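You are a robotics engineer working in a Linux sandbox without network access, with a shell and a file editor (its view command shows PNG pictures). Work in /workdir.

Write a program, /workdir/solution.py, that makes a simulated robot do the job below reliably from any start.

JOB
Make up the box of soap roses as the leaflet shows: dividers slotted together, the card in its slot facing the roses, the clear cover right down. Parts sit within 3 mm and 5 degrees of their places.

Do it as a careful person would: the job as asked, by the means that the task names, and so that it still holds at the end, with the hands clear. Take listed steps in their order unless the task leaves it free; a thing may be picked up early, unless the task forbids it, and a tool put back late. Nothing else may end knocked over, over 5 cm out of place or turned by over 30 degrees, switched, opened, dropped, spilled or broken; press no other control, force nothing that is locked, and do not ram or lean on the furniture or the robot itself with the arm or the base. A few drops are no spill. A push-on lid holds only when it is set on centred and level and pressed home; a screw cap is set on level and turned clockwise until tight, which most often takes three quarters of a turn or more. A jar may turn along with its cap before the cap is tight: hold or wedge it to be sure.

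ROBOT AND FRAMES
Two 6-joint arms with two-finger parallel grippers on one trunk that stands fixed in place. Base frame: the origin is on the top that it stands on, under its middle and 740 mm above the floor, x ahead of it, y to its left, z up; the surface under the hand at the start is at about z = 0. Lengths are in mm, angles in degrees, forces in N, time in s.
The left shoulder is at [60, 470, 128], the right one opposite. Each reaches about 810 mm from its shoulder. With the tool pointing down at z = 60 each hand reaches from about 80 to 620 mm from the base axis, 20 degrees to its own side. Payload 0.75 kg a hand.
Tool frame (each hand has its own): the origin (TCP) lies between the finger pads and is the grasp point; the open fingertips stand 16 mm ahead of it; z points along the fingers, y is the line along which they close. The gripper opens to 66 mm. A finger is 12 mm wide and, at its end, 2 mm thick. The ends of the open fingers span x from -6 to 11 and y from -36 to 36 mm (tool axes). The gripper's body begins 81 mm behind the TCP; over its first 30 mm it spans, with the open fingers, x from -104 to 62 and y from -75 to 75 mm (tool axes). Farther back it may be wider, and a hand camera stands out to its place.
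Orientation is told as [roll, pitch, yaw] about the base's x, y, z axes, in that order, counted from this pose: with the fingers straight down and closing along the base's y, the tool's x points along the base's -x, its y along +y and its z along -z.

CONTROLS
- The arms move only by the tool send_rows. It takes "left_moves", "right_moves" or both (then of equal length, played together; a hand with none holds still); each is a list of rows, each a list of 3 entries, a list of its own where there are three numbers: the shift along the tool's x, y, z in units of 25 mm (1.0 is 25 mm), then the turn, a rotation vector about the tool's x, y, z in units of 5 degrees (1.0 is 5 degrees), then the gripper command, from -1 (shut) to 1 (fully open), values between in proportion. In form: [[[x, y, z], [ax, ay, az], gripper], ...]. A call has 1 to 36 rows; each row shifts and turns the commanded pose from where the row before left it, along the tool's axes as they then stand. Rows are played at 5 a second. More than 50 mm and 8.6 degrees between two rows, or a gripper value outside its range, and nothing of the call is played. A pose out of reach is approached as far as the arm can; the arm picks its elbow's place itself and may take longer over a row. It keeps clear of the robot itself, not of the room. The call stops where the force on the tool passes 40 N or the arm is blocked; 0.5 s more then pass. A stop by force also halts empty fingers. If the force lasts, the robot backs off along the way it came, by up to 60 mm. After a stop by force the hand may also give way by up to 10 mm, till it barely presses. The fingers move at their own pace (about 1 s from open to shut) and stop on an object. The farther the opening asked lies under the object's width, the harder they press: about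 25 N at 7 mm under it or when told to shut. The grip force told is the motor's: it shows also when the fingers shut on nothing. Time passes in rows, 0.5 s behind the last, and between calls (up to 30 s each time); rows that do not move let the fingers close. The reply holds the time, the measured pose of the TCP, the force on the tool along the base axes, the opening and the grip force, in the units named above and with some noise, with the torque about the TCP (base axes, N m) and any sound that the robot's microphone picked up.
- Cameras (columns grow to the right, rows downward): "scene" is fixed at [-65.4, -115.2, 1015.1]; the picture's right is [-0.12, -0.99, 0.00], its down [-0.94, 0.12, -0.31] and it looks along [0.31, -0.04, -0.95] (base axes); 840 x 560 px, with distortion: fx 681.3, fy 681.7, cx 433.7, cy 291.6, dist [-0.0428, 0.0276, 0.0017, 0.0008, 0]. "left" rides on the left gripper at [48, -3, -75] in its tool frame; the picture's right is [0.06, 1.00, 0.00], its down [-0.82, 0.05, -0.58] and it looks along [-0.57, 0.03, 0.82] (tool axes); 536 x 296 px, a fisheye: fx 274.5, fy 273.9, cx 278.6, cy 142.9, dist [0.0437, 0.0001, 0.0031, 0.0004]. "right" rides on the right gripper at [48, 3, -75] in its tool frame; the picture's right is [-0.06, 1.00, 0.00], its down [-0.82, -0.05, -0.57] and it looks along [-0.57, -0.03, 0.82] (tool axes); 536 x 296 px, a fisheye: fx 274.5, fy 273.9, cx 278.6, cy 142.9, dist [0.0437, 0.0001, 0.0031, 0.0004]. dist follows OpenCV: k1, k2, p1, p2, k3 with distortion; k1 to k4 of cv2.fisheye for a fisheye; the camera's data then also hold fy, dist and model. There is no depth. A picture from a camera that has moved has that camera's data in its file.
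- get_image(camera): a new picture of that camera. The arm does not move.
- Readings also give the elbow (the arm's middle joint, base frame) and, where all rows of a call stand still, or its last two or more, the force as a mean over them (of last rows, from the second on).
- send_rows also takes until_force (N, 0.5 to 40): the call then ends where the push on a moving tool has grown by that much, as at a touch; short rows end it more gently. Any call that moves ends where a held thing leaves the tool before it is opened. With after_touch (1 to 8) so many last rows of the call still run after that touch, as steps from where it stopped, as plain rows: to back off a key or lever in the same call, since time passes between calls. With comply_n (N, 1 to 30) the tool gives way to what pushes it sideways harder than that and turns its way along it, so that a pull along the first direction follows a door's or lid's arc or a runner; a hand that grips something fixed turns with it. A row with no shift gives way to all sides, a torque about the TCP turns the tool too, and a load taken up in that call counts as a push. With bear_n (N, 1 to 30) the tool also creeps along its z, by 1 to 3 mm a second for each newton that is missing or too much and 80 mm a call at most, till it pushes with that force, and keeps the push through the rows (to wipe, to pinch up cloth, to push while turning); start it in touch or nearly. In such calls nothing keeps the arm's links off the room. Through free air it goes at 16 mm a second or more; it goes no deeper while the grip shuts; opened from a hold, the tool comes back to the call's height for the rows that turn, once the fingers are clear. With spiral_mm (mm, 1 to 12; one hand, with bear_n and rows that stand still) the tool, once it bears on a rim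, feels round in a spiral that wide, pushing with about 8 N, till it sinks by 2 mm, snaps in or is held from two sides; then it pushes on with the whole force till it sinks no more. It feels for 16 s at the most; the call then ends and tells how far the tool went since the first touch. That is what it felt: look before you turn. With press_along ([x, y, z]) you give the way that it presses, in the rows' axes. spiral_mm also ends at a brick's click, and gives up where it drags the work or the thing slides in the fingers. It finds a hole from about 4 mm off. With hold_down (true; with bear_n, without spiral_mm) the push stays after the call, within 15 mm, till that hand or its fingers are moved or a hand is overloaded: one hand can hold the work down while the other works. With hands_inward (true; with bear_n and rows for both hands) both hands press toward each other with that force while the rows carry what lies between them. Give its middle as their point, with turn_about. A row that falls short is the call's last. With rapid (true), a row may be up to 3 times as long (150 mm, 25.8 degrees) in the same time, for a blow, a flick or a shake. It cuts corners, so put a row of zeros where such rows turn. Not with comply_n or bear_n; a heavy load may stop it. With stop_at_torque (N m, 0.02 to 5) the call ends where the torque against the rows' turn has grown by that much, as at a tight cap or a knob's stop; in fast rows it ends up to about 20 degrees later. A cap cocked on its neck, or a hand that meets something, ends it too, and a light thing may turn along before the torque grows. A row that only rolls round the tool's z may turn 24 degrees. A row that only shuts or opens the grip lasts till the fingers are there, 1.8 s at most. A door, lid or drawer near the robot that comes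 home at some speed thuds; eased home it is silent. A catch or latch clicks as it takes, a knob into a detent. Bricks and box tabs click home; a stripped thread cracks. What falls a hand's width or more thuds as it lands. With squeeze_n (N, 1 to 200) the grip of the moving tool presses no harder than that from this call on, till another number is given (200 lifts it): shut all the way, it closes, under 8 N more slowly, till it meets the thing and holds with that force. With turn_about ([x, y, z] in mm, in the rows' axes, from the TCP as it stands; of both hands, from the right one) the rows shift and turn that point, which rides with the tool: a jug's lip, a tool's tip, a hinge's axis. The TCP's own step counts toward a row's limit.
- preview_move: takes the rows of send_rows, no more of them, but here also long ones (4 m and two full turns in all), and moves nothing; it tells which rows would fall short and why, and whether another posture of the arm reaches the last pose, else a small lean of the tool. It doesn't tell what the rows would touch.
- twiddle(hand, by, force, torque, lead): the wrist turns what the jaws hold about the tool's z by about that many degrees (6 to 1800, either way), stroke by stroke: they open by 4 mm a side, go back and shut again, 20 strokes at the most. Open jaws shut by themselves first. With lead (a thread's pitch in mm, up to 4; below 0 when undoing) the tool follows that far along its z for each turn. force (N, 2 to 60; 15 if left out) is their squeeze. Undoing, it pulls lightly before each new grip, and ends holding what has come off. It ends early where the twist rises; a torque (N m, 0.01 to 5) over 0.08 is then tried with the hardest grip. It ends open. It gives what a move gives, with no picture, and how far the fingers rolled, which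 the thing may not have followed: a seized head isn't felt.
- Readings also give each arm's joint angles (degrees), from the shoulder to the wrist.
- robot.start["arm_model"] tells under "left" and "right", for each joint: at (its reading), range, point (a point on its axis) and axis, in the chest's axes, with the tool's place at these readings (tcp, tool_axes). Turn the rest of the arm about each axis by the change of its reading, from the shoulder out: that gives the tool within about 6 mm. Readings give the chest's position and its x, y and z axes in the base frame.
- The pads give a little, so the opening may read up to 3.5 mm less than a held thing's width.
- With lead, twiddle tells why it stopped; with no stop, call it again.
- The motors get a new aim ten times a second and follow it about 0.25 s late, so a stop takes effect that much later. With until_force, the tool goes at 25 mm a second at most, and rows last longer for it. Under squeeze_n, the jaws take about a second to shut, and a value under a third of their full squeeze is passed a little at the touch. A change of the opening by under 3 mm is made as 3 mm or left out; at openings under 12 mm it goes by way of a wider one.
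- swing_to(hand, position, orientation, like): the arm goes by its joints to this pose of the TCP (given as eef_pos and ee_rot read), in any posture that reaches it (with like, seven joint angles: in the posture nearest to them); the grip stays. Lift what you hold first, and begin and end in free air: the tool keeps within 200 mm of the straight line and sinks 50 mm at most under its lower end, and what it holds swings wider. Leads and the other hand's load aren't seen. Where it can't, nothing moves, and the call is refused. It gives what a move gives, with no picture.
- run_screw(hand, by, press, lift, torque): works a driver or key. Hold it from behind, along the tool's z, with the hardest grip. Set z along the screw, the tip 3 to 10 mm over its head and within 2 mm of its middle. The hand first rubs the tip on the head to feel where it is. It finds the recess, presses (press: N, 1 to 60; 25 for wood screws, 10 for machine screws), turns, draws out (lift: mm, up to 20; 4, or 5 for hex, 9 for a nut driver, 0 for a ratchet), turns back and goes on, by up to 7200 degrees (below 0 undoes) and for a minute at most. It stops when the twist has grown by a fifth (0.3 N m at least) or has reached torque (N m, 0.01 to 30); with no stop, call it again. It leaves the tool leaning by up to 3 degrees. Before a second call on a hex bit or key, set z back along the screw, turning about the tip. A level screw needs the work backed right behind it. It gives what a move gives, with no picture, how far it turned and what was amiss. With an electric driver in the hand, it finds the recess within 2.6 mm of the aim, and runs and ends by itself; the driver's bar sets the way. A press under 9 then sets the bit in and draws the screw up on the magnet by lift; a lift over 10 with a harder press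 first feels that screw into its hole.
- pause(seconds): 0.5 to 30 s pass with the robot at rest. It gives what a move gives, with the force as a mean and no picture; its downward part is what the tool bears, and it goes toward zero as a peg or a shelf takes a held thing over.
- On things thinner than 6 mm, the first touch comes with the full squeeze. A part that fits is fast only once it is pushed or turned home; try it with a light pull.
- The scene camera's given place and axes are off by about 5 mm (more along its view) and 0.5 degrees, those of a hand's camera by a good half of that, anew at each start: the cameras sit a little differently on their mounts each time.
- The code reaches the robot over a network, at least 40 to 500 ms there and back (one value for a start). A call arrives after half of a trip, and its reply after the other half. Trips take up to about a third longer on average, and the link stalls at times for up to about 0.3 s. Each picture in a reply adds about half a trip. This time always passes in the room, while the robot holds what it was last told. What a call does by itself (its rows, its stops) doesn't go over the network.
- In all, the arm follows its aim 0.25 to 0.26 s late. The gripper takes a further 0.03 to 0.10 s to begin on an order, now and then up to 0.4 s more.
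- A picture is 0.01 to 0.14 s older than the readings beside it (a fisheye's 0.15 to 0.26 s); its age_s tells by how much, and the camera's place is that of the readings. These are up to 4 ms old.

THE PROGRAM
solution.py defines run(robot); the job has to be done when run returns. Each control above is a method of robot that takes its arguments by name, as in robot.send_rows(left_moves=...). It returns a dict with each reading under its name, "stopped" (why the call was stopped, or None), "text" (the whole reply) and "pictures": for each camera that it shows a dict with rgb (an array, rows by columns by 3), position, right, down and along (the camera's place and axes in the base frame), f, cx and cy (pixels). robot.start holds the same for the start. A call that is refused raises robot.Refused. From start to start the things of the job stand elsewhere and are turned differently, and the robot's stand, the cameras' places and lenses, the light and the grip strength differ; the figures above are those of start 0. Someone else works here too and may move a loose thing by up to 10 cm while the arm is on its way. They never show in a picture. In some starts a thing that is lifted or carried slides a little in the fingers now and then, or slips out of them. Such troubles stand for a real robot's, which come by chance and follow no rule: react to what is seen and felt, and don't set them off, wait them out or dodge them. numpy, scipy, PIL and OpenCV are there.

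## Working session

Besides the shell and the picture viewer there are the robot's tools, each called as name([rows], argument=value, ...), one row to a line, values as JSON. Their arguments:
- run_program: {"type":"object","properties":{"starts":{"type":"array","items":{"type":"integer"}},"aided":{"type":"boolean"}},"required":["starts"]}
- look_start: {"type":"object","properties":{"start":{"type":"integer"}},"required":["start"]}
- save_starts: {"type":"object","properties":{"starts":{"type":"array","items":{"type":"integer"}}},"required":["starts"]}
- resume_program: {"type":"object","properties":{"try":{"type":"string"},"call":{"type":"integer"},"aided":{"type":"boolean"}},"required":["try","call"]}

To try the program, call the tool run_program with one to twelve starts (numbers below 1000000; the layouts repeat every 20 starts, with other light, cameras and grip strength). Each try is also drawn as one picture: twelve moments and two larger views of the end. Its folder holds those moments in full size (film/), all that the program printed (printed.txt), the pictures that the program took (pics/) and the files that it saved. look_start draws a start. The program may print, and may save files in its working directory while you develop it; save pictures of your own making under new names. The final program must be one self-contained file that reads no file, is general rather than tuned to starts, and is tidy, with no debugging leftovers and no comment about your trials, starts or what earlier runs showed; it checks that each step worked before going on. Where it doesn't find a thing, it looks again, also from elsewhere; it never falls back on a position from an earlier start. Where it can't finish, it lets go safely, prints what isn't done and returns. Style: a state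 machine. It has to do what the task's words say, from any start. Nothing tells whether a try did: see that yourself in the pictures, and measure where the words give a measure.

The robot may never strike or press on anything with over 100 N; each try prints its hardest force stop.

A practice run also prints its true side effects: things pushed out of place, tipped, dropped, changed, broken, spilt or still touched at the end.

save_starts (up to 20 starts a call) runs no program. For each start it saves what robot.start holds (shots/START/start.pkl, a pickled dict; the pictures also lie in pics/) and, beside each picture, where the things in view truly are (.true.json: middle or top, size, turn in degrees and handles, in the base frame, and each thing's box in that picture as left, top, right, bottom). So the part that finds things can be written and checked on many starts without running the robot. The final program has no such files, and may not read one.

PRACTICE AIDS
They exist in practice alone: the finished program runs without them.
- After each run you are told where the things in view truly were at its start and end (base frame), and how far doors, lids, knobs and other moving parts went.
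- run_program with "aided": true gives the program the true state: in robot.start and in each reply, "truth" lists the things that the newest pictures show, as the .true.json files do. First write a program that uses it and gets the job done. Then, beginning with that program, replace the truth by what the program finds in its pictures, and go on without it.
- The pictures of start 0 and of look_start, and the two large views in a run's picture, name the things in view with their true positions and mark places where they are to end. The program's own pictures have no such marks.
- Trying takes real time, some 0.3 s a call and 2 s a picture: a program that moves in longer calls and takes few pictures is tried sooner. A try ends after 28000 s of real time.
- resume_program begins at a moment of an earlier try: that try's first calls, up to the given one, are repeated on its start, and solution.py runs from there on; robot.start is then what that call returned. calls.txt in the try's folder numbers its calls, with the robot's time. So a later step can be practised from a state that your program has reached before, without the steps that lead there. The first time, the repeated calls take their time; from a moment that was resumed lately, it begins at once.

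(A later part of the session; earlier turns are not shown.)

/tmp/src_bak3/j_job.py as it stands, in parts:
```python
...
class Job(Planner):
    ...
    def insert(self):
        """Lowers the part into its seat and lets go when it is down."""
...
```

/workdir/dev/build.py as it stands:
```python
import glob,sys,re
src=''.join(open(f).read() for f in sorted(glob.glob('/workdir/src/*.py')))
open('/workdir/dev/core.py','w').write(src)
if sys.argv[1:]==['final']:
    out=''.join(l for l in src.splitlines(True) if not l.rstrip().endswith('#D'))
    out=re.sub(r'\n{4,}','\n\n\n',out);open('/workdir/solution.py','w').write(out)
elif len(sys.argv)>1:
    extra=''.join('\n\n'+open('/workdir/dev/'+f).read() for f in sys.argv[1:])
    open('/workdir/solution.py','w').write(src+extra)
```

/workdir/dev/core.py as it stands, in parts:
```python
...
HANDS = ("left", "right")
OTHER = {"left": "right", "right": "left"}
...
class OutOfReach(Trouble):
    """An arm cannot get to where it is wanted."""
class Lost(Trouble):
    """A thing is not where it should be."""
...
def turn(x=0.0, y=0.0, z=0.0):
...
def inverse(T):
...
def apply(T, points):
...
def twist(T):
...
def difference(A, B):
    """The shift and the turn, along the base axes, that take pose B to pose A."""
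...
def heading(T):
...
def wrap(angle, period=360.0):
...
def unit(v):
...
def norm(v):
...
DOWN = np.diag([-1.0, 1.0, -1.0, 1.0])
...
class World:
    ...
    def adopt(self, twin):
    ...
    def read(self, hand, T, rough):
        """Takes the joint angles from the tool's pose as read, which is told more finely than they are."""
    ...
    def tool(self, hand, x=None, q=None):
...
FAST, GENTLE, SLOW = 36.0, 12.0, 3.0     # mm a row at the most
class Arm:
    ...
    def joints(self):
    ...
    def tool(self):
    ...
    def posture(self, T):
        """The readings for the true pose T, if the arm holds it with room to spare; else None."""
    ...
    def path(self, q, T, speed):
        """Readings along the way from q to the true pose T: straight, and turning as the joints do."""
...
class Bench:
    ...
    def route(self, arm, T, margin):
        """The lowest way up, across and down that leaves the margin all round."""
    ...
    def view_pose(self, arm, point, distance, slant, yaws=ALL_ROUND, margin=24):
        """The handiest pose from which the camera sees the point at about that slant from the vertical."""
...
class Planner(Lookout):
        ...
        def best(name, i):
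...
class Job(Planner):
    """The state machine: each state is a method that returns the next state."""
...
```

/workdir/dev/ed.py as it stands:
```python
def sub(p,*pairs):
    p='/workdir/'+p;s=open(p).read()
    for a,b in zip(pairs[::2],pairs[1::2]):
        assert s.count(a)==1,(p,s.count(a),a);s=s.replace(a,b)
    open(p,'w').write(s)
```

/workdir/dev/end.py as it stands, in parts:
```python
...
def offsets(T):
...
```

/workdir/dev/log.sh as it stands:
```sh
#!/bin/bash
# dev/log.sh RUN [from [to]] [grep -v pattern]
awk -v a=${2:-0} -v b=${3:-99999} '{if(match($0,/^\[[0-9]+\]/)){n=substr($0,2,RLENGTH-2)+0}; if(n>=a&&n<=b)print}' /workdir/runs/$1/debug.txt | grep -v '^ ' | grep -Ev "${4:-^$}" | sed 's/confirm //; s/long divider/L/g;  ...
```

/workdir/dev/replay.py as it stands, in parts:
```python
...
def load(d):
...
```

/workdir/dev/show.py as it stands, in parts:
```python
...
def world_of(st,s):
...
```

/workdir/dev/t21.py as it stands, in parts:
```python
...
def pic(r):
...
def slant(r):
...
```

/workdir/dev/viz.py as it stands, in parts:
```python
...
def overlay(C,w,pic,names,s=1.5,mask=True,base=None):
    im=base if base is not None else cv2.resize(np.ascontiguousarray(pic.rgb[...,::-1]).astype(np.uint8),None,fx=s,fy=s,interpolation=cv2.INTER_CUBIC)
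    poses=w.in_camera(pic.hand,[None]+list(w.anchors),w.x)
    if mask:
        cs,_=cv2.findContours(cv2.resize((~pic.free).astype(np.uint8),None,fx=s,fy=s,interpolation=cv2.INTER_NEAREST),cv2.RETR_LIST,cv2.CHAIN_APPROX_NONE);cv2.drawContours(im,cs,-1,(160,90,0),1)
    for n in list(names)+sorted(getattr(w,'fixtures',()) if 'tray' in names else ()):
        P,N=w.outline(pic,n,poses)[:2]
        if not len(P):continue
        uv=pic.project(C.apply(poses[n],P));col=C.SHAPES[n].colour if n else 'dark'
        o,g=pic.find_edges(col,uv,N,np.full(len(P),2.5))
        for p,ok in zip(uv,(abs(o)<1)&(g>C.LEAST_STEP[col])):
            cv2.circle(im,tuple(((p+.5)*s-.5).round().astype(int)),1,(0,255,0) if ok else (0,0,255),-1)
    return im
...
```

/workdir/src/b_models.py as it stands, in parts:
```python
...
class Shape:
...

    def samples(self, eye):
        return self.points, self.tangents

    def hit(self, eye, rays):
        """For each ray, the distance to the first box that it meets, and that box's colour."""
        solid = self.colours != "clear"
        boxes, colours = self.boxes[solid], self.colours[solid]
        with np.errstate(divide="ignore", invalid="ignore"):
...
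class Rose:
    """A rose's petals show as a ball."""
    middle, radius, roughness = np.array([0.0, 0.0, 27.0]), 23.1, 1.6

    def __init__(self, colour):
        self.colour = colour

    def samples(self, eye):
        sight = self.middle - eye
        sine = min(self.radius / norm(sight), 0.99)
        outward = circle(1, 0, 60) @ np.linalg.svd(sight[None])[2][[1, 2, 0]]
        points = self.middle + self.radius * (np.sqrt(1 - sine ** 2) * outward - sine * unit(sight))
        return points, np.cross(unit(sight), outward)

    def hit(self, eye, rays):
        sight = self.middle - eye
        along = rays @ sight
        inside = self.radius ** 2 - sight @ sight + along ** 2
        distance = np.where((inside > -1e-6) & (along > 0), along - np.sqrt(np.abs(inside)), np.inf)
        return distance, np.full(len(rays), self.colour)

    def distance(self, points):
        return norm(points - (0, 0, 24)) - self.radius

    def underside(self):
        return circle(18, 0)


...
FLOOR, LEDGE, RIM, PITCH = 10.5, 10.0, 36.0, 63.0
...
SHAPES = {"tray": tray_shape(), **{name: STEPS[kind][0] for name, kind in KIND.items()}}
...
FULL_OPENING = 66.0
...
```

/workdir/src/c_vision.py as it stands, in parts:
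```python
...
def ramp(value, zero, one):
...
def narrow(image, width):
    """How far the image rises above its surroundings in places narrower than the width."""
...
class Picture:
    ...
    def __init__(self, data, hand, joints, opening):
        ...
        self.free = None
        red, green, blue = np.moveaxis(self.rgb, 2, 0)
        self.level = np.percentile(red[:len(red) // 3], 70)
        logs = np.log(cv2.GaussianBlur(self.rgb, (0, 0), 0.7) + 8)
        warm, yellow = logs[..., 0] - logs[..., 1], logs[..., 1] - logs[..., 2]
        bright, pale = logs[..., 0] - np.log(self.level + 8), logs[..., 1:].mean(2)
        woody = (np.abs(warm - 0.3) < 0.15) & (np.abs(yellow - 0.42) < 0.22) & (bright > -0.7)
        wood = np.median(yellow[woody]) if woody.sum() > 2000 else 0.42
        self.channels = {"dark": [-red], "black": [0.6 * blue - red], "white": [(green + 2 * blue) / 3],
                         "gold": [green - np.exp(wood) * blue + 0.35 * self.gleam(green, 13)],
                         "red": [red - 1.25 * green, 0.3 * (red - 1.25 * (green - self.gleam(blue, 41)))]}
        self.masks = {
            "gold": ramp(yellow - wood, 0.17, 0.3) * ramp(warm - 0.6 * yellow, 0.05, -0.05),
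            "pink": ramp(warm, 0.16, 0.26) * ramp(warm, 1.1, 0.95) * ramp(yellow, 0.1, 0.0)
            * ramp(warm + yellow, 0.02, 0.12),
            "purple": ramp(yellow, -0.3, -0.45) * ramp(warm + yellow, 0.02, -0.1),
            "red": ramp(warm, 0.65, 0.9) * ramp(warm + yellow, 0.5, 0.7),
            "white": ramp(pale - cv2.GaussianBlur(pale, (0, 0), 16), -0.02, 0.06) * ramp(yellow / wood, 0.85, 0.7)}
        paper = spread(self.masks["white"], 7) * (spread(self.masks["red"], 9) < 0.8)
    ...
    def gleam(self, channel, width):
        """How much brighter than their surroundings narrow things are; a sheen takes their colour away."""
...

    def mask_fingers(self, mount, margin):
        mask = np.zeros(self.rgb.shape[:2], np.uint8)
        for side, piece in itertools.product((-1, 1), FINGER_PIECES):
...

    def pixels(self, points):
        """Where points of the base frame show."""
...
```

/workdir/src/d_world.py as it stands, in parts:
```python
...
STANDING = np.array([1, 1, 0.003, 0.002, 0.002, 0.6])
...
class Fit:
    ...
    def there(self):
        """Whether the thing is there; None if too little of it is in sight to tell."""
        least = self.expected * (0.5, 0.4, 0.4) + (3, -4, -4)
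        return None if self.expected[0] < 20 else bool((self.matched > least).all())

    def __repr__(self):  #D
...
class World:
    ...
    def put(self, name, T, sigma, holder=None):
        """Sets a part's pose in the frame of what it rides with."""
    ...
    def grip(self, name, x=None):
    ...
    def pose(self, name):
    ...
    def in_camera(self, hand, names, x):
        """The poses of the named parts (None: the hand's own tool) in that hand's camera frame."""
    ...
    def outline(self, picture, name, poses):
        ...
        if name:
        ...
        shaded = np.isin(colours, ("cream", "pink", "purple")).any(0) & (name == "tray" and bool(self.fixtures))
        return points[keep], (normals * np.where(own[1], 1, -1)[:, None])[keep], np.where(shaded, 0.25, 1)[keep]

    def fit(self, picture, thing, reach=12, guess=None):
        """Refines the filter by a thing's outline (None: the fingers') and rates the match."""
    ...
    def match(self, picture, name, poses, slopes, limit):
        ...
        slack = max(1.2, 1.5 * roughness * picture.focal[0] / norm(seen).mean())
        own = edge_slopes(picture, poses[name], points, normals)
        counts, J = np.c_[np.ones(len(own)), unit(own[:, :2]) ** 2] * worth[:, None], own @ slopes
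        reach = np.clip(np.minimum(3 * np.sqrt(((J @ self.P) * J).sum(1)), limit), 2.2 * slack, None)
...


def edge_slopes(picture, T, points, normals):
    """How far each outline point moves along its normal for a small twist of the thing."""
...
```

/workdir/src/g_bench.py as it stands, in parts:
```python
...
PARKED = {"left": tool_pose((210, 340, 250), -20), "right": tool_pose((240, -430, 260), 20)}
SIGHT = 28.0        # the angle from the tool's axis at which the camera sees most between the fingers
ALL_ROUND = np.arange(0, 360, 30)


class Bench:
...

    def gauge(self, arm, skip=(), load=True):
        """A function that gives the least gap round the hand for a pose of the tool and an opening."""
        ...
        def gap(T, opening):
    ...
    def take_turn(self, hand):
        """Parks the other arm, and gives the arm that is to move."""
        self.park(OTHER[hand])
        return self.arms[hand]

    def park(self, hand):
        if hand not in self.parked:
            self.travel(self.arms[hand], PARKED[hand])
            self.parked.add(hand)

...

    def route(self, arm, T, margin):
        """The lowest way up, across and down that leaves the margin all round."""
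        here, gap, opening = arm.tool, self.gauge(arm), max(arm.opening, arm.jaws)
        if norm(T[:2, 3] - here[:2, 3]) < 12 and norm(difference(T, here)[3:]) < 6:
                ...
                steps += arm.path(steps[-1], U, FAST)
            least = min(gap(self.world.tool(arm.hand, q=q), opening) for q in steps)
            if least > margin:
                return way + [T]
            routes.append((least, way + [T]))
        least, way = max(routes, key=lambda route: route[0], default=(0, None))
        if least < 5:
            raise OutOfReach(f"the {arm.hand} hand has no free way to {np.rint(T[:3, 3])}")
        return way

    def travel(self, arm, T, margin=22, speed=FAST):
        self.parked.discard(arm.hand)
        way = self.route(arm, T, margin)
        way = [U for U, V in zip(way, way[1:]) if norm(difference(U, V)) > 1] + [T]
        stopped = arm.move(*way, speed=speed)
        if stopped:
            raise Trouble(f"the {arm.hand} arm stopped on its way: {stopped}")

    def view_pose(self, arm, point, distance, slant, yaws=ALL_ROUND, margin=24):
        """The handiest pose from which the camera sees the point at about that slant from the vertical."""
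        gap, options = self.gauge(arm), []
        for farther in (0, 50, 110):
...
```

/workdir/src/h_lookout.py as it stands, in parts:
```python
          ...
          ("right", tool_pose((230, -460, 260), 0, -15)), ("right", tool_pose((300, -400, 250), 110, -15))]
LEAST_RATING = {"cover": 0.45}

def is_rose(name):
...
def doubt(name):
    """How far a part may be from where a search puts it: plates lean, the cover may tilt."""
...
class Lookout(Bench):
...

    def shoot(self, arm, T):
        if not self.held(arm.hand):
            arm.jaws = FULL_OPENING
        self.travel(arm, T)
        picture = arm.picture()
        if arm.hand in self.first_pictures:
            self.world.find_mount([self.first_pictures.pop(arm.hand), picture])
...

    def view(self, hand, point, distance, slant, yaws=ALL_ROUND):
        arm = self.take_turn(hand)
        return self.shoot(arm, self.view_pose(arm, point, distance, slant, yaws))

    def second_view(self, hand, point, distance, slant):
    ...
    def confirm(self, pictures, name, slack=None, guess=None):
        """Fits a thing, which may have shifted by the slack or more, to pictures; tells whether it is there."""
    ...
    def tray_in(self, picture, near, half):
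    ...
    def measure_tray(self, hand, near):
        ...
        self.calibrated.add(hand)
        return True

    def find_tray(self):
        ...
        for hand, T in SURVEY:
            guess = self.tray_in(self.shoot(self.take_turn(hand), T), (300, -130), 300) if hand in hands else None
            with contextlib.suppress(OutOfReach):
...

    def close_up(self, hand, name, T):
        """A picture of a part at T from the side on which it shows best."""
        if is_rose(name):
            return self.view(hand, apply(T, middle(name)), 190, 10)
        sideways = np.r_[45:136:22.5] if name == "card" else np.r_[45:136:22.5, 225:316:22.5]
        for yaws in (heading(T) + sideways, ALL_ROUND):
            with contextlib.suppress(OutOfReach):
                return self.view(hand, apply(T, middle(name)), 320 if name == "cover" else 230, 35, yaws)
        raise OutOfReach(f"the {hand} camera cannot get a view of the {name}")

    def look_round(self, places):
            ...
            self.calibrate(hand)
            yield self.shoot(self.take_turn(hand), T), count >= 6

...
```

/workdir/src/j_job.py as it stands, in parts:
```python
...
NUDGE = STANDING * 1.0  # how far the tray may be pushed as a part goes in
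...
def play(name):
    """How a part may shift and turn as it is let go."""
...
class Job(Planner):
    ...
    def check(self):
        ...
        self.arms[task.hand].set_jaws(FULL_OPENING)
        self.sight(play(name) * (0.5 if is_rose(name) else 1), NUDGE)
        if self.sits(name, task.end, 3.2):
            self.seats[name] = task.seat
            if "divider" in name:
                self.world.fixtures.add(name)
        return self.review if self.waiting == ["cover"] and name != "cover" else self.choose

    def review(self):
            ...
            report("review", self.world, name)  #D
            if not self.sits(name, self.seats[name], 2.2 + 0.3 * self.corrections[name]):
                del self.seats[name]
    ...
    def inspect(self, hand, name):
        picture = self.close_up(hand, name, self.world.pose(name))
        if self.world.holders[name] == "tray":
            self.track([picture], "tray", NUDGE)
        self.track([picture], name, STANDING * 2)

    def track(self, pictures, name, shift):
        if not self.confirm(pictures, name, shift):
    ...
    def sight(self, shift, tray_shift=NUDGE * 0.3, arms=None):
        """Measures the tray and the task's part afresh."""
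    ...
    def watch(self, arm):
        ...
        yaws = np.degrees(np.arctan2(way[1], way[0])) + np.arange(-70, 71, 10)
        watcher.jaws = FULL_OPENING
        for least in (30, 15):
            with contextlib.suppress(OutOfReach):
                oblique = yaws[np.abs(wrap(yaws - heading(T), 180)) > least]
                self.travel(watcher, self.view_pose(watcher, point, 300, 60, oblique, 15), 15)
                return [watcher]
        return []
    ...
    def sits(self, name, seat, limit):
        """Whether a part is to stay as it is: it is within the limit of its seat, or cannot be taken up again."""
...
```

View /workdir/dev/a.png

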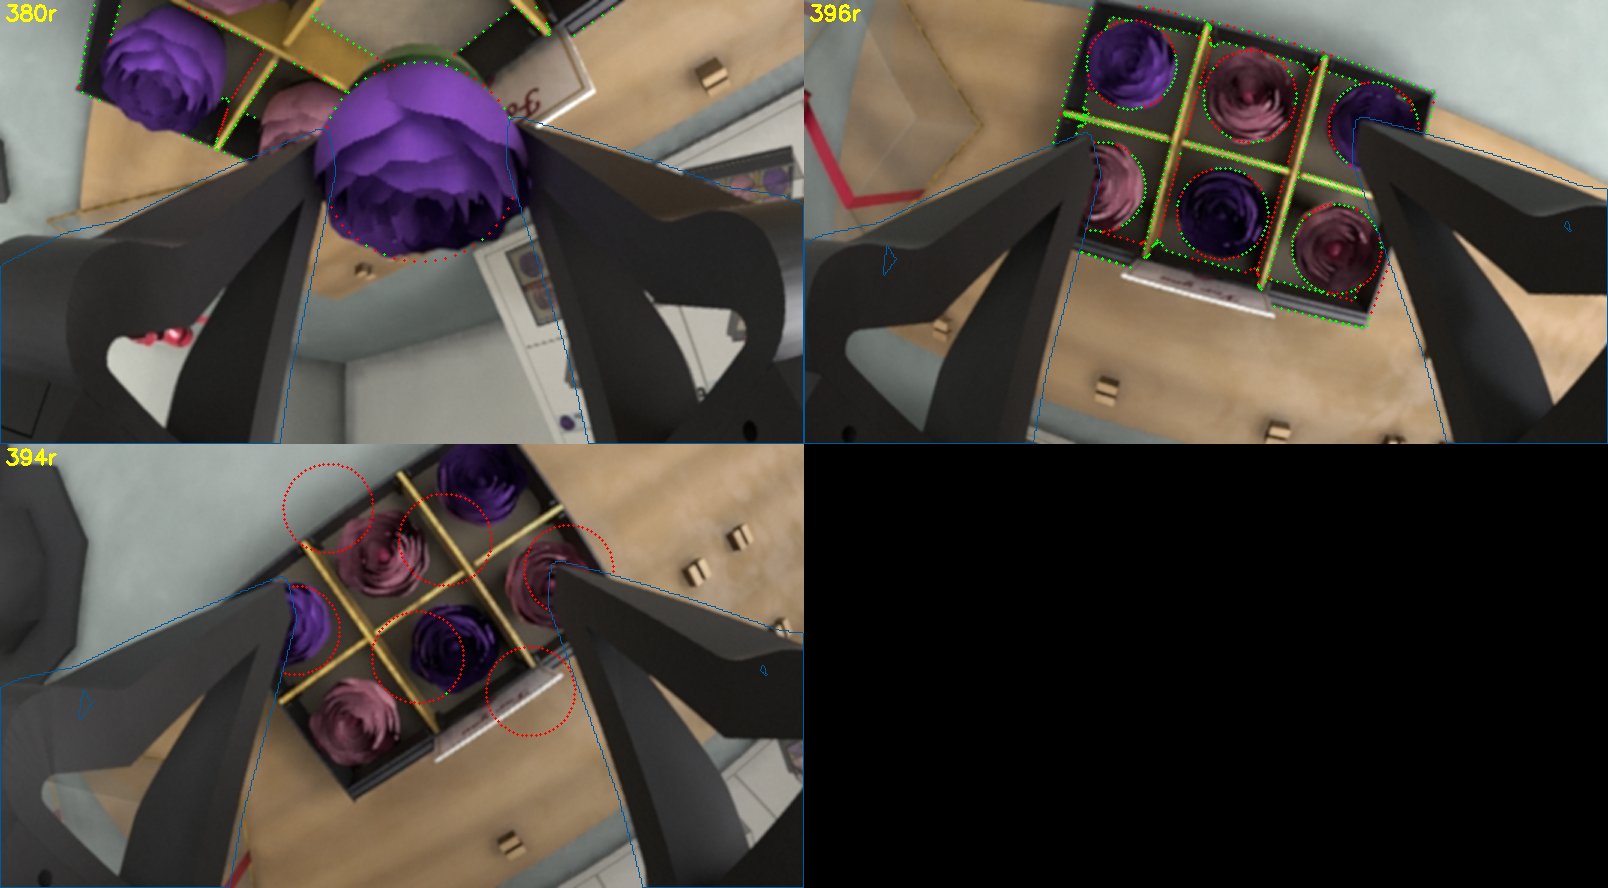

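```bash
cd /workdir && export OMP_NUM_THREADS=1 OPENBLAS_NUM_THREADS=1 && python - <<'E'
import sys;sys.path.insert(0,'dev')
from ed import sub
sub('src/b_models.py','''    """A rose's petals show as a ball."""
    middle, radius, roughness = np.array([0.0, 0.0, 27.0]), 23.1, 1.6

    def __init__(self, colour):
        self.colour = colour
''','''    """A rose's petals show as a ball, which is flat on top and flares a little under that."""
    middle, radius, roughness = np.array([0.0, 0.0, 27.0]), 23.1, 1.6
    rises = (-0.6, -0.3, -0.1, 0.1, 0.35, 0.5, 0.7, 0.8, 0.9)
    bulges = {"pink": (0.5, -0.4, -0.1, 0.5, 1.2, 0.4, -1.0, -2.2, -3.7),
              "purple": (0.3, -0.5, -0.7, -0.3, 0.2, -0.3, -1.0, -2.0, -3.9)}

    def __init__(self, colour):
        self.colour = colour

    def refine(self, points):
        outward = unit(points - self.middle)
        return points + outward * np.interp(outward[:, 2:], self.rises, self.bulges[self.colour])
''','''    def samples(self, eye):
        return self.points, self.tangents
''','''    def samples(self, eye):
        return self.points, self.tangents

    def refine(self, points):
        """Where sample points truly lie."""
        return points
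''')
sub('src/d_world.py','''        return points[keep], (normals * np.where(own[1], 1, -1)[:, None])[keep], np.where(shaded, 0.25, 1)[keep]
''','''        normals *= np.where(own[1], 1, -1)[:, None]
        return SHAPES[name].refine(points[keep]), normals[keep], np.where(shaded, 0.25, 1)[keep]
''')
sub('src/h_lookout.py','LEAST_RATING = {"cover": 0.45}','LEAST_RATING = {"cover": 0.45, "card": 0.75}')
sub('dev/viz.py','''    poses=w.in_camera(''','''    w.joints[pic.hand]=pic.joints
    poses=w.in_camera(''')
E
python dev/build.py; cat > dev/t25.py <<'E'
import sys;sys.path.insert(0,'/workdir/dev')
from t21 import *
rows=[]
for i,r in enumerate(D):
    if i%2!=int(sys.argv[1]) or not r['ttray'] or not r['holder']:continue
    tt=pose((*r['ttray']['centre'][:2],9),(0,0,r['ttray']['yaw']));t=apply(inverse(tt),r['true']['centre'])
    if norm(t[:2])>90:continue
    held=r['holder'] in HANDS;t[2]=t[2]-20.2 if held else FLOOR
    if not held and r['true']['centre'][2]>41.5:continue
    w,p=pic(r);name=r['name'];w.joints[p.hand]=p.joints;w.P*=0;U=inverse(w.pose('tray'))@r['T']
    w.put(name,U,np.r_[3,3,3 if held else .01,0,0,0],'tray');f=w.fit(p,name,8);e=w.grip(name)[:3,3]
    v=(inverse(r['tray'])@r['cam'])[:2,3]-e[:2];v=unit(v);sl,dist=slant(r);d=e-t;o=U[:3,3]-t
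    rows.append(('pink' in name,held,dist,d[:2]@v,np.cross([*v,0],d)[2],d[2],o[:2]@v,np.cross([*v,0],o)[2],o[2],f.expected[0],sl,i))
pickle.dump(np.array(rows),open(f'/tmp/err{sys.argv[1]}.pkl','wb'))
E
cat > dev/t26.py <<'E'
import pickle,numpy as np
np.set_printoptions(precision=2,suppress=True,linewidth=200)
R=np.vstack([pickle.load(open(f'/tmp/err{i}.pkl','rb')) for i in (0,1)])
for pink in (1,0):
    for label,m in (('held',R[:,1]==1),('near',(R[:,1]==0)&(R[:,2]<175)),('far',(R[:,1]==0)&(R[:,2]>=175)&(R[:,9]>45)),('farpart',(R[:,1]==0)&(R[:,2]>=175)&(R[:,9]<=45)&(R[:,9]>20))):
        s=R[(R[:,0]==pink)&m];print('pink' if pink else 'purple',label,len(s),'new',s[:,3:6].mean(0),s[:,3:6].std(0),'old',s[:,6:9].mean(0),s[:,6:9].std(0))
E
python dev/t25.py 0 & python dev/t25.py 1; wait; python dev/t26.py
```

```text
pink held 87 new [-0.39 -0.01 -0.51] [0.69 0.6  0.82] old [-0.38 -0.09 -0.98] [0.76 0.55 1.17]
pink near 46 new [-0.01 -0.23  0.  ] [0.82 0.81 0.  ] old [-0.24 -0.19  0.  ] [0.69 0.67 0.  ]
pink far 92 new [-0.1   0.01  0.  ] [0.63 0.73 0.  ] old [-0.51 -0.    0.  ] [0.62 0.77 0.  ]
pink farpart 39 new [ 0.19 -0.06  0.  ] [0.81 0.81 0.  ] old [-0.31 -0.03  0.  ] [0.69 0.83 0.  ]
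purple held 84 new [-0.42 -0.26 -0.69] [0.81 0.53 1.01] old [-0.77 -0.2  -1.91] [1.01 0.5  1.25]
purple near 44 new [-0.02 -0.04 -0.  ] [0.75 0.6  0.  ] old [-0.44 -0.05 -0.  ] [0.82 0.58 0.  ]
purple far 93 new [-0.36 -0.02 -0.  ] [0.65 0.66 0.  ] old [-0.67 -0.02 -0.  ] [0.64 0.68 0.  ]
purple farpart 36 new [-0.32 -0.01 -0.  ] [0.72 0.58 0.  ] old [-0.79 -0.03 -0.  ] [0.58 0.46 0.  ]
```

```bash
cd /workdir && export OMP_NUM_THREADS=1 OPENBLAS_NUM_THREADS=1 && dev/log.sh 018_start14 150 180; dev/log.sh 018_start14 575 600; cat dev/t9.py | head -60
```

```text
[152] down 9 [1.1 0.2 4.2]
[153] down 0 [0.4 -0. 1.3]
[153] at grip [0.42 -0.02 1.26 -0.03 -0. 0.03]
[154] shut 0.8 [0.21 -0.12 0.86 -0.03 0. 0.03]
[156] L True 49/49 0/0 49/49
[156] lifted L [170.6 -52.6 38.1] 63.1 r0.1 p0.2 true [171.8 -50.5 38. ] 64 t0
[156] == carry
[158] tray True 113/117 20/23 93/94
[158] L False 24/57 0/3 24/54
[158] L False 30/61 3/3 27/58 x4
[158] !! the L is not where it should be
[158] == recover
[159] == search
[159] == carry
[162] tray True 114/119 21/26 93/93
[162] L False 31/61 3/3 28/58
[162] L False 41/98 3/3 38/95 x4
[162] !! the L is not where it should be
[162] == recover
[163] == search
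[163] == carry
[168] tray True 318/327 107/113 211/214
[168] L True 151/225 23/28 128/197
[168] sight L [-0.9 -4.4 70.2] 1.1 r-2.1 p-0.4 true [-0.9 -4. 70. ] 0 t1
[168] == line_up
[173] tray True 250/265 85/99 165/166
[173] L True 166/224 21/28 145/196
[173] sight L [-1.1 -2.7 58.9] 0.1 r0.5 p-0.2 true [-0.5 -3.1 59. ] -1 t2
[174] down 28.5 [0.6 0.2 0.2]
[174] == slide_in
[175] down 23.5 [0.2 0.4 0.7]
[176] down 18.6 [-0.2 0.4 3.4]
[177] down 13.7 [0.2 1.2 3.7]
[178] tray True 167/170 60/63 107/107
[178] L True 101/113 17/23 84/90
[178] sight L [0.4 -2. 42.4] 0.3 r0.1 p2.6 true [0.9 -2.7 42. ] -1 t4
[178] !! the L has caught on an edge
[178] == recover
[179] == search
[179] == carry
[575] tray True 290/362 41/68 249/293
[575] P1 True 87/88 44/45 43/43
[575] review P1 [-63.5 28.9 31. ] 0.0 r0.0 p-0.0 true [-62.9 28.5 30. ] 88 t0
[575] misfit P1 0.47
[575] P2 True 120/120 60/60 60/60
[575] review P2 [-0. -36. 31.] 0.0 r-0.0 p0.0 true [0.4 -35.8 31. ] 47 t0
[575] misfit P2 1.05
[575] P3 True 87/103 40/55 47/48
[575] review P3 [63. 30. 31.] 0.0 r-0.0 p0.0 true [62.8 28.3 31. ] 53 t0
[575] misfit P3 0.98
[575] V1 True 109/120 55/60 54/60
[575] review V1 [1.4 28.9 31. ] 0.0 r-0.0 p0.0 true [2. 26.9 30. ] -45 t0
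[575] misfit V1 1.38
[575] V2 True 98/98 45/45 53/53
[575] review V2 [-62.3 -36.5 31. ] 0.0 r0.0 p-0.0 true [-62.3 -36.4 30. ] -9 t0
[575] misfit V2 1.61
[575] V3 True 90/95 45/49 45/46
[575] review V3 [64.7 -34.5 31. ] 0.0 r-0.0 p0.0 true [63. -35.2 30. ] -62 t0
[575] misfit V3 1.82
[575] == choose
[575] plan 0.0 cover [0. 0.] right [0. 0. 71.8 0. 0. 0. ] True
[575] == pick
[577] cover True 112/122 27/34 85/88
[580] cover True 45/45 5/5 40/40
[580] before grip cover [-44.8 -202.9 44.1] -25.0 r-0.2 p-0.1 true [-44.5 -203. 43. ] -25 t0
[582] down 9 [-0.9 0.4 -0.1]
[583] down 0 [-0. 0.2 1.2]
[583] at grip [-0.01 0.21 1.17 0.14 -0.01 -0.04]
[584] shut 13.4 [-0.14 -0.89 1.01 -0.25 -0.12 -0.04]
[586] cover True 39/39 5/5 34/34
[586] lifted cover [-45.2 -204.1 69.9] -24.9 r-0.7 p-0.1 true [-44.9 -203.9 69. ] -25 t0
[586] == carry
[588] tray True 74/112 4/13 70/100
[588] cover False 1/39 1/5 0/34
[588] cover None 6/17 0/0 6/17 x4
[588] !! the cover is not where it should be
[588] == recover
[588] == search
[588] == carry
[591] tray True 70/103 5/10 66/93
[591] cover False 0/39 0/5 0/34
[591] cover False 0/39 0/5 0/34 x4
[591] !! the cover is not where it should be
[591] == recover
[591] == search
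[591] == carry
[596] tray True 247/298 92/108 155/190
[596] cover True 113/155 21/26 92/129
[596] sight cover [3.7 2. 133.2] -0.3 r-2.9 p0.1 true [1.8 -0.9 133. ] 0 t0
[596] == line_up
from off import *;import pickle,time
class R:pass
def layout(s):
    r=R();r.start=pickle.load(open(f'/workdir/shots/{s}/start.pkl','rb'));b=Planner(r);w=b.world;th={}
    for c in('scene','right','left'):
        for t in json.load(open(f'/workdir/shots/{s}/pics/000_{c}.true.json'))['things']:th[t['name'],tuple(t['centre'])]=t
    th=list(th.values());B=true_pose(th,'board')@turn(z=90);w.put('tray',true_pose(th,'tray'),np.zeros(6));w.put('cover',true_pose(th,'cover'),np.zeros(6))
    for n,p,y in(('long divider',(105,0),90),('short divider 1',(60,150),0),('short divider 2',(60,200),0),('card',(104,-215),-90),('pink rose 1',(-95,150),0),('pink rose 2',(-95,290),0),('pink rose 3',(110,290),0),('purple rose 1',(-95,220),0),('purple rose 2',(-25,290),0),('purple rose 3',(43,290),0)):w.put(n,B@pose((*p,0),(0,0,y)),np.zeros(6))
    b.unknown=19;b.leaflet=w.pose('long divider')[0,3]+45
    for h in HANDS:w.joints[h]=w.readings_for(h,PARKED[h])
    return b
if __name__=='__main__':
  for s in range(20):
    b=layout(s);w=b.world;out=[];t0=time.time()
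    for kind,(sh,seats) in STEPS.items():
        H=HANDLING[kind];names=[n for n in KIND if KIND[n]==kind];g=np.array([c for c,_ in H.grips])
        M=np.array([[[pk+pl+g for pl in PL] for pk in PK] for h in HANDS for PK,PL in[([b.costs(h,w.pose(n),kind,H.approach,[n]) for n in names],[b.costs(h,w.pose('tray')@S,kind,H.release,names) for S in seats])]])
        m=M.min((0,3));p=min(itertools.permutations(range(len(names))),key=lambda p:sum(min(m[i,j],20) for i,j in enumerate(p)))
        out.append(kind[:4]+' '+' '.join(f"{m[i,j]:.1f}{'LR'[M[:,i,j].min(1).argmin()] if m[i,j]<99 else ''}" for i,j in enumerate(p)))
        for n,S in zip(names,seats):w.put(n,S,np.zeros(6),'tray')
    print(s,' | '.join(out),round(time.time()-t0),flush=True)
```

```bash
cd /workdir && export OMP_NUM_THREADS=1 OPENBLAS_NUM_THREADS=1 && cat > dev/t27.py <<'E'
import sys;sys.path.insert(0,'/workdir/dev')
from show import *
import pickle
def job_at(run,call):
    d='/workdir/runs/'+run;st,L=load(d);S=[s for s in pickle.load(open(d+'/snaps.pkl','rb')) if s[1]<=call]
    class R:Refused=KeyError
    r=R();r.start={**st,'pictures':{h:{**st['pictures'][h],'rgb':np.full((296,536,3),100,np.uint8)} for h in HANDS}};j=Job(r);j.world.adopt(world_of(st,S[-1][2]));j.unknown=19
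    w0=world_of(st,next(s[2] for s in S if s[4]=='long divider'));T=w0.pose('long divider');T=pose(T[:3,3],(0,0,heading(T)));j.board=T@turn(z=180*(T[0,1]<0))
    for h,a in j.arms.items():
        a.opening=a.jaws=next(r[h+'_gripper_width'] for n,k,r in L[:call][::-1] if h+'_gripper_width' in r)
        def move(*poses,a=a,**k):a.world.joints[a.hand]=a.posture(poses[-1])
        a.move=move
    return j
if __name__=='__main__':
  for call,name in ((158,'long divider'),(588,'cover')):
    j=job_at('018_start14',call);w=j.world;watcher=j.arms['left'];T=w.pose('tray');point=apply(T,middle(name)+(0,0,15));way=point-watcher.chain.shoulder
    yaws=np.degrees(np.arctan2(way[1],way[0]))+np.arange(-70,71,10);print(twist(T),twist(j.board),twist(j.arms['right'].tool@DOWN))
    for least in (30,15):
        try:
            U=j.view_pose(watcher,point,300,60,yaws[np.abs(wrap(yaws-heading(T),180))>least],15);print(least,twist(U@DOWN),watcher.posture(U));j.route(watcher,U,15);print('ok')
        except OutOfReach as e:print(least,e)
E
python dev/t27.py
```

```text
[ 282.71 -204.      8.99    0.02   -0.     27.04] [ 459.36 -171.89    9.01    0.      0.    -89.45] [ 286.9  -205.31  102.34    0.35   -0.45   27.39]
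30 [ 131.94 -107.53  155.68   -8.85  -31.17  -30.86] [ 92.78  36.26  56.93 -31.19  72.69  65.33]
30 the left hand has no free way to [ 132. -108.  156.]
15 [ 131.94 -107.53  155.68   -8.85  -31.17  -30.86] [ 92.78  36.26  56.93 -31.19  72.69  65.33]
15 the left hand has no free way to [ 132. -108.  156.]
[ 282.72 -205.41    8.99    0.06    0.03   25.53] [ 459.36 -171.89    9.01    0.      0.    -89.45] [ 281.31 -203.81  187.11   -0.66    0.14   25.52]
30 [151.12 -84.2  190.68 -11.65 -30.56 -40.62] [ 89.42  26.77  66.26 -27.31  67.1   52.5 ]
30 the left hand has no free way to [151. -84. 191.]
15 [151.12 -84.2  190.68 -11.65 -30.56 -40.62] [ 89.42  26.77  66.26 -27.31  67.1   52.5 ]
15 the left hand has no free way to [151. -84. 191.]
```

```bash
cd /workdir && export OMP_NUM_THREADS=1 OPENBLAS_NUM_THREADS=1 && python - <<'E'
import sys;sys.path.insert(0,'dev')
from ed import sub
sub('src/b_models.py','''    bulges = {"pink": (0.5, -0.4, -0.1, 0.5, 1.2, 0.4, -1.0, -2.2, -3.7),
              "purple": (0.3, -0.5, -0.7, -0.3, 0.2, -0.3, -1.0, -2.0, -3.9)}''','''    bulges = {"pink": (0.3, -0.6, -0.1, 0.5, 1.2, 0.3, -1.2, -2.3, -3.8),
              "purple": (0.1, -0.8, -0.9, -0.3, 0.4, -0.3, -1.2, -2.2, -4.0)}''')
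sub('src/c_vision.py','''        self.channels = {"dark": [-red], "black": [0.6 * blue - red], "white": [(green + 2 * blue) / 3],
                         "gold": [green - np.exp(wood) * blue + 0.35 * self.gleam(green, 13)],
''','''        glare = ramp(self.rgb.min(2), 170, 230)
        self.dazzle = glare - narrow(glare, 7)
        self.channels = {"dark": [-red], "black": [0.6 * blue - red], "white": [(green + 2 * blue) / 3],
                         "gold": [green - np.exp(wood) * blue + 0.35 * self.gleam(green, 13),
                                  0.2 * self.level * narrow(glare, 13)],
''','''    def mask_fingers(''','''    def dazzled(self, pixels):
        """Which pixels lie in a broad glare."""
        return map_coordinates(self.dazzle, pixels.T[::-1], order=1, mode="nearest") > 0.5

    def mask_fingers(''')
sub('src/d_world.py','''        """Whether the thing is there; None if too little of it is in sight to tell."""
        least = self.expected * (0.5, 0.4, 0.4) + (3, -4, -4)
        return None if self.expected[0] < 20 else bool((self.matched > least).all())
''','''        """Whether the thing is there; None if too little of it shows to tell."""
        if self.expected[0] < 20:
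            return None
        if (self.matched > self.expected * (0.5, 0.4, 0.4) + (3, -4, -4)).all():
            return True
        return False if self.matched[0] < 0.3 * self.expected[0] else None
''','''        own = edge_slopes(picture, poses[name], points, normals)
''','''        if colour != "white":
            worth = worth * ~picture.dazzled(pixels - 1.5 * normals)
        own = edge_slopes(picture, poses[name], points, normals)
''')
sub('src/g_bench.py','''        """Parks the other arm, and gives the arm that is to move."""
        self.park(OTHER[hand])
        return self.arms[hand]

    def park(self, hand):
        if hand not in self.parked:
            self.travel(self.arms[hand], PARKED[hand])
''','''        """Parks the other arm, and gives the arm that is to move."""
        self.park(OTHER[hand])
        return self.arms[hand]

    def park(self, hand):
        if hand not in self.parked:
            self.travel(self.arms[hand], PARKED[hand], least=0)
''','''    def route(self, arm, T, margin):
        """The lowest way up, across and down that leaves the margin all round."""
''','''    def route(self, arm, T, least):
        """The lowest way up, across and down that leaves a margin all round, or else the least gap."""
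''','''            least = min(gap(self.world.tool(arm.hand, q=q), opening) for q in steps)
            if least > margin:
                return way + [T]
            routes.append((least, way + [T]))
        least, way = max(routes, key=lambda route: route[0], default=(0, None))
        if least < 5:
''','''            room = min(gap(self.world.tool(arm.hand, q=q), opening) for q in steps)
            if room > MARGIN:
                return way + [T]
            routes.append((room, way + [T]))
        room, way = max(routes, key=lambda route: route[0], default=(-1, None))
        if room < least:
''','''    def travel(self, arm, T, margin=22, speed=FAST):
        self.parked.discard(arm.hand)
        way = self.route(arm, T, margin)
        way = [U for U, V in zip(way, way[1:]) if norm(difference(U, V)) > 1] + [T]
        stopped = arm.move(*way, speed=speed)
''','''    def travel(self, arm, T, least=5):
        way = self.route(arm, T, least)
        self.parked.discard(arm.hand)
        stopped = arm.move(*[U for U, V in zip(way, way[1:]) if norm(difference(U, V)) > 1], T)
''','''    def view_pose(self, arm, point, distance, slant, yaws=ALL_ROUND, margin=24):
        """The handiest pose from which the camera sees the point at about that slant from the vertical."""
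''','''    def view_poses(self, arm, point, distance, slant, yaws, margin):
        """Poses from which the camera sees the point at about that slant from the vertical, the handiest first."""
''','''                    return T
        raise OutOfReach(f"the {arm.hand} camera''','''                    yield T

    def aim_camera(self, arm, point, distance, slant, yaws, margin=MARGIN):
        self.open_if_empty(arm)
        for T in itertools.islice(self.view_poses(arm, point, distance, slant, yaws, margin), 10):
            with contextlib.suppress(OutOfReach):
                return self.travel(arm, T, least=8)
        raise OutOfReach(f"the {arm.hand} camera''','''    def gauge(self''','''    def open_if_empty(self, arm):
        """Has an empty hand open as it next moves, so that its camera sees between the fingers."""
        if not self.held(arm.hand):
            arm.jaws = FULL_OPENING

    def gauge(self''','''ALL_ROUND = np.arange(0, 360, 30)
''','''ALL_ROUND = np.arange(0, 360, 30)
MARGIN = 22.0       # the gap to be kept round a travelling hand
''')
sub('src/h_lookout.py','''    def shoot(self, arm, T):
        if not self.held(arm.hand):
            arm.jaws = FULL_OPENING
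        self.travel(arm, T)
        picture = arm.picture()
''','''    def shoot(self, arm):
        picture = arm.picture()
''','''    def view(self, hand, point, distance, slant, yaws=ALL_ROUND):
        arm = self.take_turn(hand)
        return self.shoot(arm, self.view_pose(arm, point, distance, slant, yaws))
''','''    def overview(self, hand, T):
        arm = self.take_turn(hand)
        self.open_if_empty(arm)
        self.travel(arm, T)
        return self.shoot(arm)

    def view(self, hand, point, distance, slant, yaws=ALL_ROUND):
        arm = self.take_turn(hand)
        self.aim_camera(arm, point, distance, slant, yaws)
        return self.shoot(arm)
''','self.tray_in(self.shoot(self.take_turn(hand), T), (300','self.tray_in(self.overview(hand, T), (300','yield self.shoot(self.take_turn(hand), T), count','yield self.overview(hand, T), count',
'''    def close_up(self, hand, name, T):
        """A picture of a part at T from the side on which it shows best."""
        if is_rose(name):
            return self.view(hand, apply(T, middle(name)), 190, 10)
        sideways = np.r_[45:136:22.5] if name == "card" else np.r_[45:136:22.5, 225:316:22.5]
        for yaws in (heading(T) + sideways, ALL_ROUND):
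            with contextlib.suppress(OutOfReach):
                return self.view(hand, apply(T, middle(name)), 320 if name == "cover" else 230, 35, yaws)
''','''    def close_up(self, hand, name, T, tried=()):
        """A picture of a part at T from the side on which it shows best, but not along the yaws tried."""
        distance, slant = (190, 10) if is_rose(name) else (320 if name == "cover" else 230, 35)
        sideways = np.r_[45:136:22.5] if name == "card" else np.r_[45:136:22.5, 225:316:22.5]
        for yaws in [ALL_ROUND] if is_rose(name) else [heading(T) + sideways, ALL_ROUND]:
            fresh = [yaw for yaw in yaws if all(abs(wrap(yaw - other)) > 35 for other in tried)]
            with contextlib.suppress(OutOfReach):
                return self.view(hand, apply(T, middle(name)), distance, slant, fresh)
''')
sub('src/j_job.py','''        watcher.jaws = FULL_OPENING
        for least in (30, 15):
            with contextlib.suppress(OutOfReach):
                oblique = yaws[np.abs(wrap(yaws - heading(T), 180)) > least]
                self.travel(watcher, self.view_pose(watcher, point, 300, 60, oblique, 15), 15)
''','''        for least in (30, 15):
            with contextlib.suppress(OutOfReach):
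                self.aim_camera(watcher, point, 300, 60, yaws[np.abs(wrap(yaws - heading(T), 180)) > least], 15)
''','''        picture = self.close_up(hand, name, self.world.pose(name))
        if self.world.holders[name] == "tray":
            self.track([picture], "tray", NUDGE)
        self.track([picture], name, STANDING * 2)
''','''        """Measures a part from close by, and again from other sides while that leaves a doubt."""
        tried, steps = [], [("tray", NUDGE)] * (self.world.holders[name] == "tray") + [(name, STANDING * 2)]
        while True:
            picture = self.close_up(hand, name, self.world.pose(name), tried)
            tried.append(heading(self.arms[hand].tool @ DOWN))
            for thing, shift in steps:
                there = self.confirm([picture], thing, shift)
                if there is False or not there and len(tried) == 3:
                    raise Lost(thing)
                if not there:
                    break
            else:
                return
''','''        self.sight(play(name) * (0.5 if is_rose(name) else 1), NUDGE)
        if self.sits(name, task.end, 3.2):
''','''        try:
            self.sight(play(name) * (0.5 if is_rose(name) else 1), NUDGE)
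        except Lost:
            self.inspect(task.hand, name)
        if self.sits(name, task.end, 2.6 if is_rose(name) else 3.2):
''','2.2 + 0.3 * self.corrections[name]','2.0 + 0.25 * self.corrections[name]')
E
python dev/build.py; python dev/t18.py 018_start14 018_start13 018_start1 018_start15 018_start11 018_start6 018_start9 | grep -v 'tray \[.None'; python dev/t25.py 0 & python dev/t25.py 1; wait; python dev/t26.py
```

```text
14 158 long divider ['True 62/62 3/3 59/59']
14 162 long divider ['True 105/105 3/3 102/102']
14 588 cover ['None 0/0 0/0 0/0', 'None 0/0 0/0 0/0 x4']
14 591 cover ['None 0/0 0/0 0/0', 'None 0/0 0/0 0/0 x4']
14 619 cover ['None 81/108 4/28 77/80', 'None 83/109 5/28 78/81 x4']
14 629 cover ['None 0/7 0/5 0/2', 'None 0/7 0/5 0/2 x4']
14 637 cover ['None 0/0 0/0 0/0', 'None 0/0 0/0 0/0 x4']
13 288 purple rose 3 ['False 0/60 0/30 0/30', 'False 0/60 0/30 0/30 x4']
13 410 cover ['None 0/0 0/0 0/0']
1 194 pink rose 1 ['False 0/60 0/30 0/30', 'False 0/60 0/30 0/30 x4']
1 468 cover ['None 89/129 11/46 78/83', 'None 88/130 10/47 78/83 x4']
11 247 pink rose 3 ['False 0/60 0/29 0/31', 'False 0/60 0/29 0/31 x4']
6 150 card ['None 17/43 0/3 17/40']
6 324 purple rose 3 ['False 0/60 0/30 0/30', 'False 0/60 0/30 0/30 x4']
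9 146 card ['None 14/30 0/3 14/27']
pink held 87 new [-0.24 -0.01 -0.27] [0.66 0.6  0.82] old [-0.38 -0.09 -0.98] [0.76 0.55 1.17]
pink near 46 new [-0.04 -0.23  0.  ] [0.8  0.81 0.  ] old [-0.24 -0.19  0.  ] [0.69 0.67 0.  ]
pink far 92 new [-0.09  0.01  0.  ] [0.64 0.73 0.  ] old [-0.51 -0.    0.  ] [0.62 0.77 0.  ]
pink farpart 39 new [ 0.26 -0.06  0.  ] [0.81 0.81 0.  ] old [-0.31 -0.03  0.  ] [0.69 0.83 0.  ]
purple held 84 new [-0.1  -0.25 -0.39] [0.81 0.53 1.02] old [-0.77 -0.2  -1.91] [1.01 0.5  1.25]
purple near 44 new [ 0.11 -0.04 -0.  ] [0.77 0.61 0.  ] old [-0.44 -0.05 -0.  ] [0.82 0.58 0.  ]
purple far 94 new [-0.18 -0.03 -0.  ] [0.65 0.66 0.  ] old [-0.67 -0.03 -0.  ] [0.64 0.68 0.  ]
purple farpart 36 new [-0.08  0.04 -0.  ] [0.73 0.56 0.  ] old [-0.8  -0.01 -0.  ] [0.58 0.44 0.  ]
```

```bash
cd /workdir && export OMP_NUM_THREADS=1 OPENBLAS_NUM_THREADS=1 && python - <<'E'
import sys;sys.path.insert(0,'dev')
from ed import sub
s=open('src/j_job.py').read()
a=s.index('        tried, steps = [], [("tray"');b=s.index('    def track(self')
s=s[:a]+'''        tried, thing, there = [], name, None
        while there is None and len(tried) < 3:
            picture = self.close_up(hand, name, self.world.pose(name), tried)
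            tried.append(heading(self.arms[hand].tool @ DOWN))
            thing, there = "tray", self.world.holders[name] != "tray" or self.confirm([picture], "tray", NUDGE)
            if there:
                thing, there = name, self.confirm([picture], name, STANDING * 2)
        if not there:
            raise Lost(thing)

'''+s[b:]
open('src/j_job.py','w').write(s)
E
for d in runs/018*; do echo "${d:9}: $(grep -E 'sight card|misfit card' $d/debug.txt | tail -3 | sed 's/ tray \[.*\]$//; s/  */ /g; s/sight card//' | tr '\n' ';')"; done; python - <<'E'
import sys;sys.path.insert(0,'/workdir/dev')
from end import *
for d in sorted(glob.glob('/workdir/runs/01[78]*')):
    st,L=pickle.load(open(d+'/log.pkl','rb'))
    try:T=next(r['truth'] for n,k,r in L[::-1] if r.get('truth') and any('card' in t['name'] for t in r['truth']) and any('tray' in t['name'] for t in r['truth']))
    except StopIteration: continue
    print(d[-10:],[(o.round(1).tolist(),z,y,t) for k,o,z,y,t in offsets(T) if k=='cac'],end='; ')
E
```

```text
start1: [183]  [-0.1 64.7 40.1] 1.1 r0.4 p0.0 true [ 0.9 63.2 39. ] 0 t1;[189]  [ 0.4 64.5 39.4] 0.1 r1.6 p0.1 true [ 0.9 63.2 39. ] 0 t0;[189] misfit card 1.45;
start11: [158]  [-0.9 63.9 39.6] -0.2 r0.2 p0.3 true [-0.5 64.1 39. ] 0 t0;[164]  [ 0.3 63.9 40. ] 0.0 r0.2 p-0.2 true [-0.5 64.1 39. ] 0 t0;[164] misfit card 0.75;
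start12: [207]  [ 0.8 64.3 39.6] -0.3 r-0.0 p-0.1 true [ 0. 64.8 39. ] 0 t1;[213]  [ 1.3 64. 40.4] -0.1 r0.0 p-0.3 true [ 0.3 63.9 39. ] 0 t0;[213] misfit card 1.8;
start13: [169]  [-0.7 65.8 39.4] 0.3 r0.3 p0.6 true [ 0.3 65. 39. ] 0 t1;[175]  [-1.9 63.8 39.9] 1.2 r3.1 p0.2 true [ 0.2 64. 39. ] 0 t2;[175] misfit card 2.95;
start14: [308]  [ 1.4 64.8 40.1] -0.3 r0.9 p-0.1 true [ 2.5 64.4 39. ] 0 t1;[314]  [ 1.5 64.4 39.3] -0.1 r2.0 p0.3 true [ 2.5 64.4 39. ] 0 t0;[314] misfit card 1.97;
start15: [178]  [-0.9 64.6 39. ] 0.1 r-1.0 p0.1 true [-0.8 64.7 39. ] 1 t2;[184]  [-0.7 64.8 39.5] 0.2 r-3.0 p0.1 true [-0.8 64.7 39. ] 1 t2;[184] misfit card 1.16;
start17: [204]  [ 0.7 65.4 39.9] 0.1 r-0.2 p0.0 true [ 0.1 65.1 39. ] 1 t0;[210]  [ 0.5 64.7 39.9] -0.0 r-1.1 p-0.1 true [ 0.1 65.1 39. ] 1 t0;[210] misfit card 0.71;
start2: [166]  [-1.4 63.8 39.9] 0.2 r-0.1 p0.0 true [ 1.5 64.3 40. ] 0 t1;[171]  [-0.4 63.4 38.6] -0.2 r-0.1 p0.8 true [ 1.5 64.3 39. ] 0 t0;[171] misfit card 1.83;
start4: [162]  [ 0.1 64.2 40.3] -0.2 r1.3 p-0.7 true [ 0.4 64.1 40. ] 1 t1;[168]  [ 0.5 65. 39.6] -0.8 r1.0 p-0.4 true [ 0.4 64.1 39. ] 1 t0;[168] misfit card 2.09;
start6: [171]  [ 0.6 64.3 40. ] 0.4 r-0.6 p-0.5 true [ 1. 65. 39.] 1 t1;[177]  [ 0.4 65.1 39.5] -0.2 r-0.2 p-0.2 true [ 1. 65. 39.] 1 t0;[177] misfit card 1.2;
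start7: [227]  [ 0.2 65. 39.1] -0.5 r-0.0 p-0.1 true [ 0.3 65. 39. ] 1 t2;[233]  [ 0.3 65.7 39.7] 0.1 r0.6 p-0.3 true [ 0.3 65. 39. ] 1 t1;[233] misfit card 2.2;
start9: [172]  [ 0.1 64.5 39.6] -0.1 r-0.2 p-1.0 true [ 0.2 64. 39. ] 0 t1;[178]  [ 0.2 63.9 39.4] 0.3 r3.0 p-0.2 true [ 0.2 63. 39. ] 0 t2;[178] misfit card 1.67;
017_start0 [([-1.0, 2.0], np.float64(48.0), np.float64(0.0), 2)]; 17_start10 [([-0.1, 1.1], np.float64(48.0), np.float64(0.0), 0)]; 17_start16 [([-1.7, 1.1], np.float64(47.999999999999986), np.float64(-1.0), 0)]; 017_start3 [([0.3, -1.4], np.float64(48.0), np.float64(0.0), 4)]; 017_start5 [([0.0, 0.0], np.float64(48.0), np.float64(0.0), 3)]; 017_start8 [([-2.0, 0.9], np.float64(48.0), np.float64(-1.0), 0)]; 018_start1 [([0.9, -0.2], np.float64(48.0), np.float64(0.0), 0)]; 18_start11 [([-1.6, 2.0], np.float64(48.0), np.float64(0.0), 4)]; 18_start12 [([0.2, 0.6], np.float64(48.0), np.float64(-1.0), 0)]; 18_start13 [([0.2, -1.0], np.float64(48.0), np.float64(0.0), 2)]; 18_start14 [([1.2, -0.0], np.float64(48.0), np.float64(0.0), 0)]; 18_start15 [([0.0, 0.1], np.float64(47.99999999999999), np.float64(0.0), 0)]; 18_start17 [([0.1, 1.1], np.float64(48.0), np.float64(1.0), 0)]; 018_start2 [([2.2, 1.5], np.float64(47.999999999999986), np.float64(0.0), 4)]; 018_start4 [([0.4, 0.1], np.float64(48.0), np.float64(1.0), 0)]; 018_start6 [([1.0, 1.0], np.float64(48.0), np.float64(1.0), 0)]; 018_start7 [([0.3, 1.0], np.float64(48.0), np.float64(1.0), 0)]; 018_start9 [([0.2, 0.0], np.float64(48.0), np.float64(0.0), 2)]; 
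```

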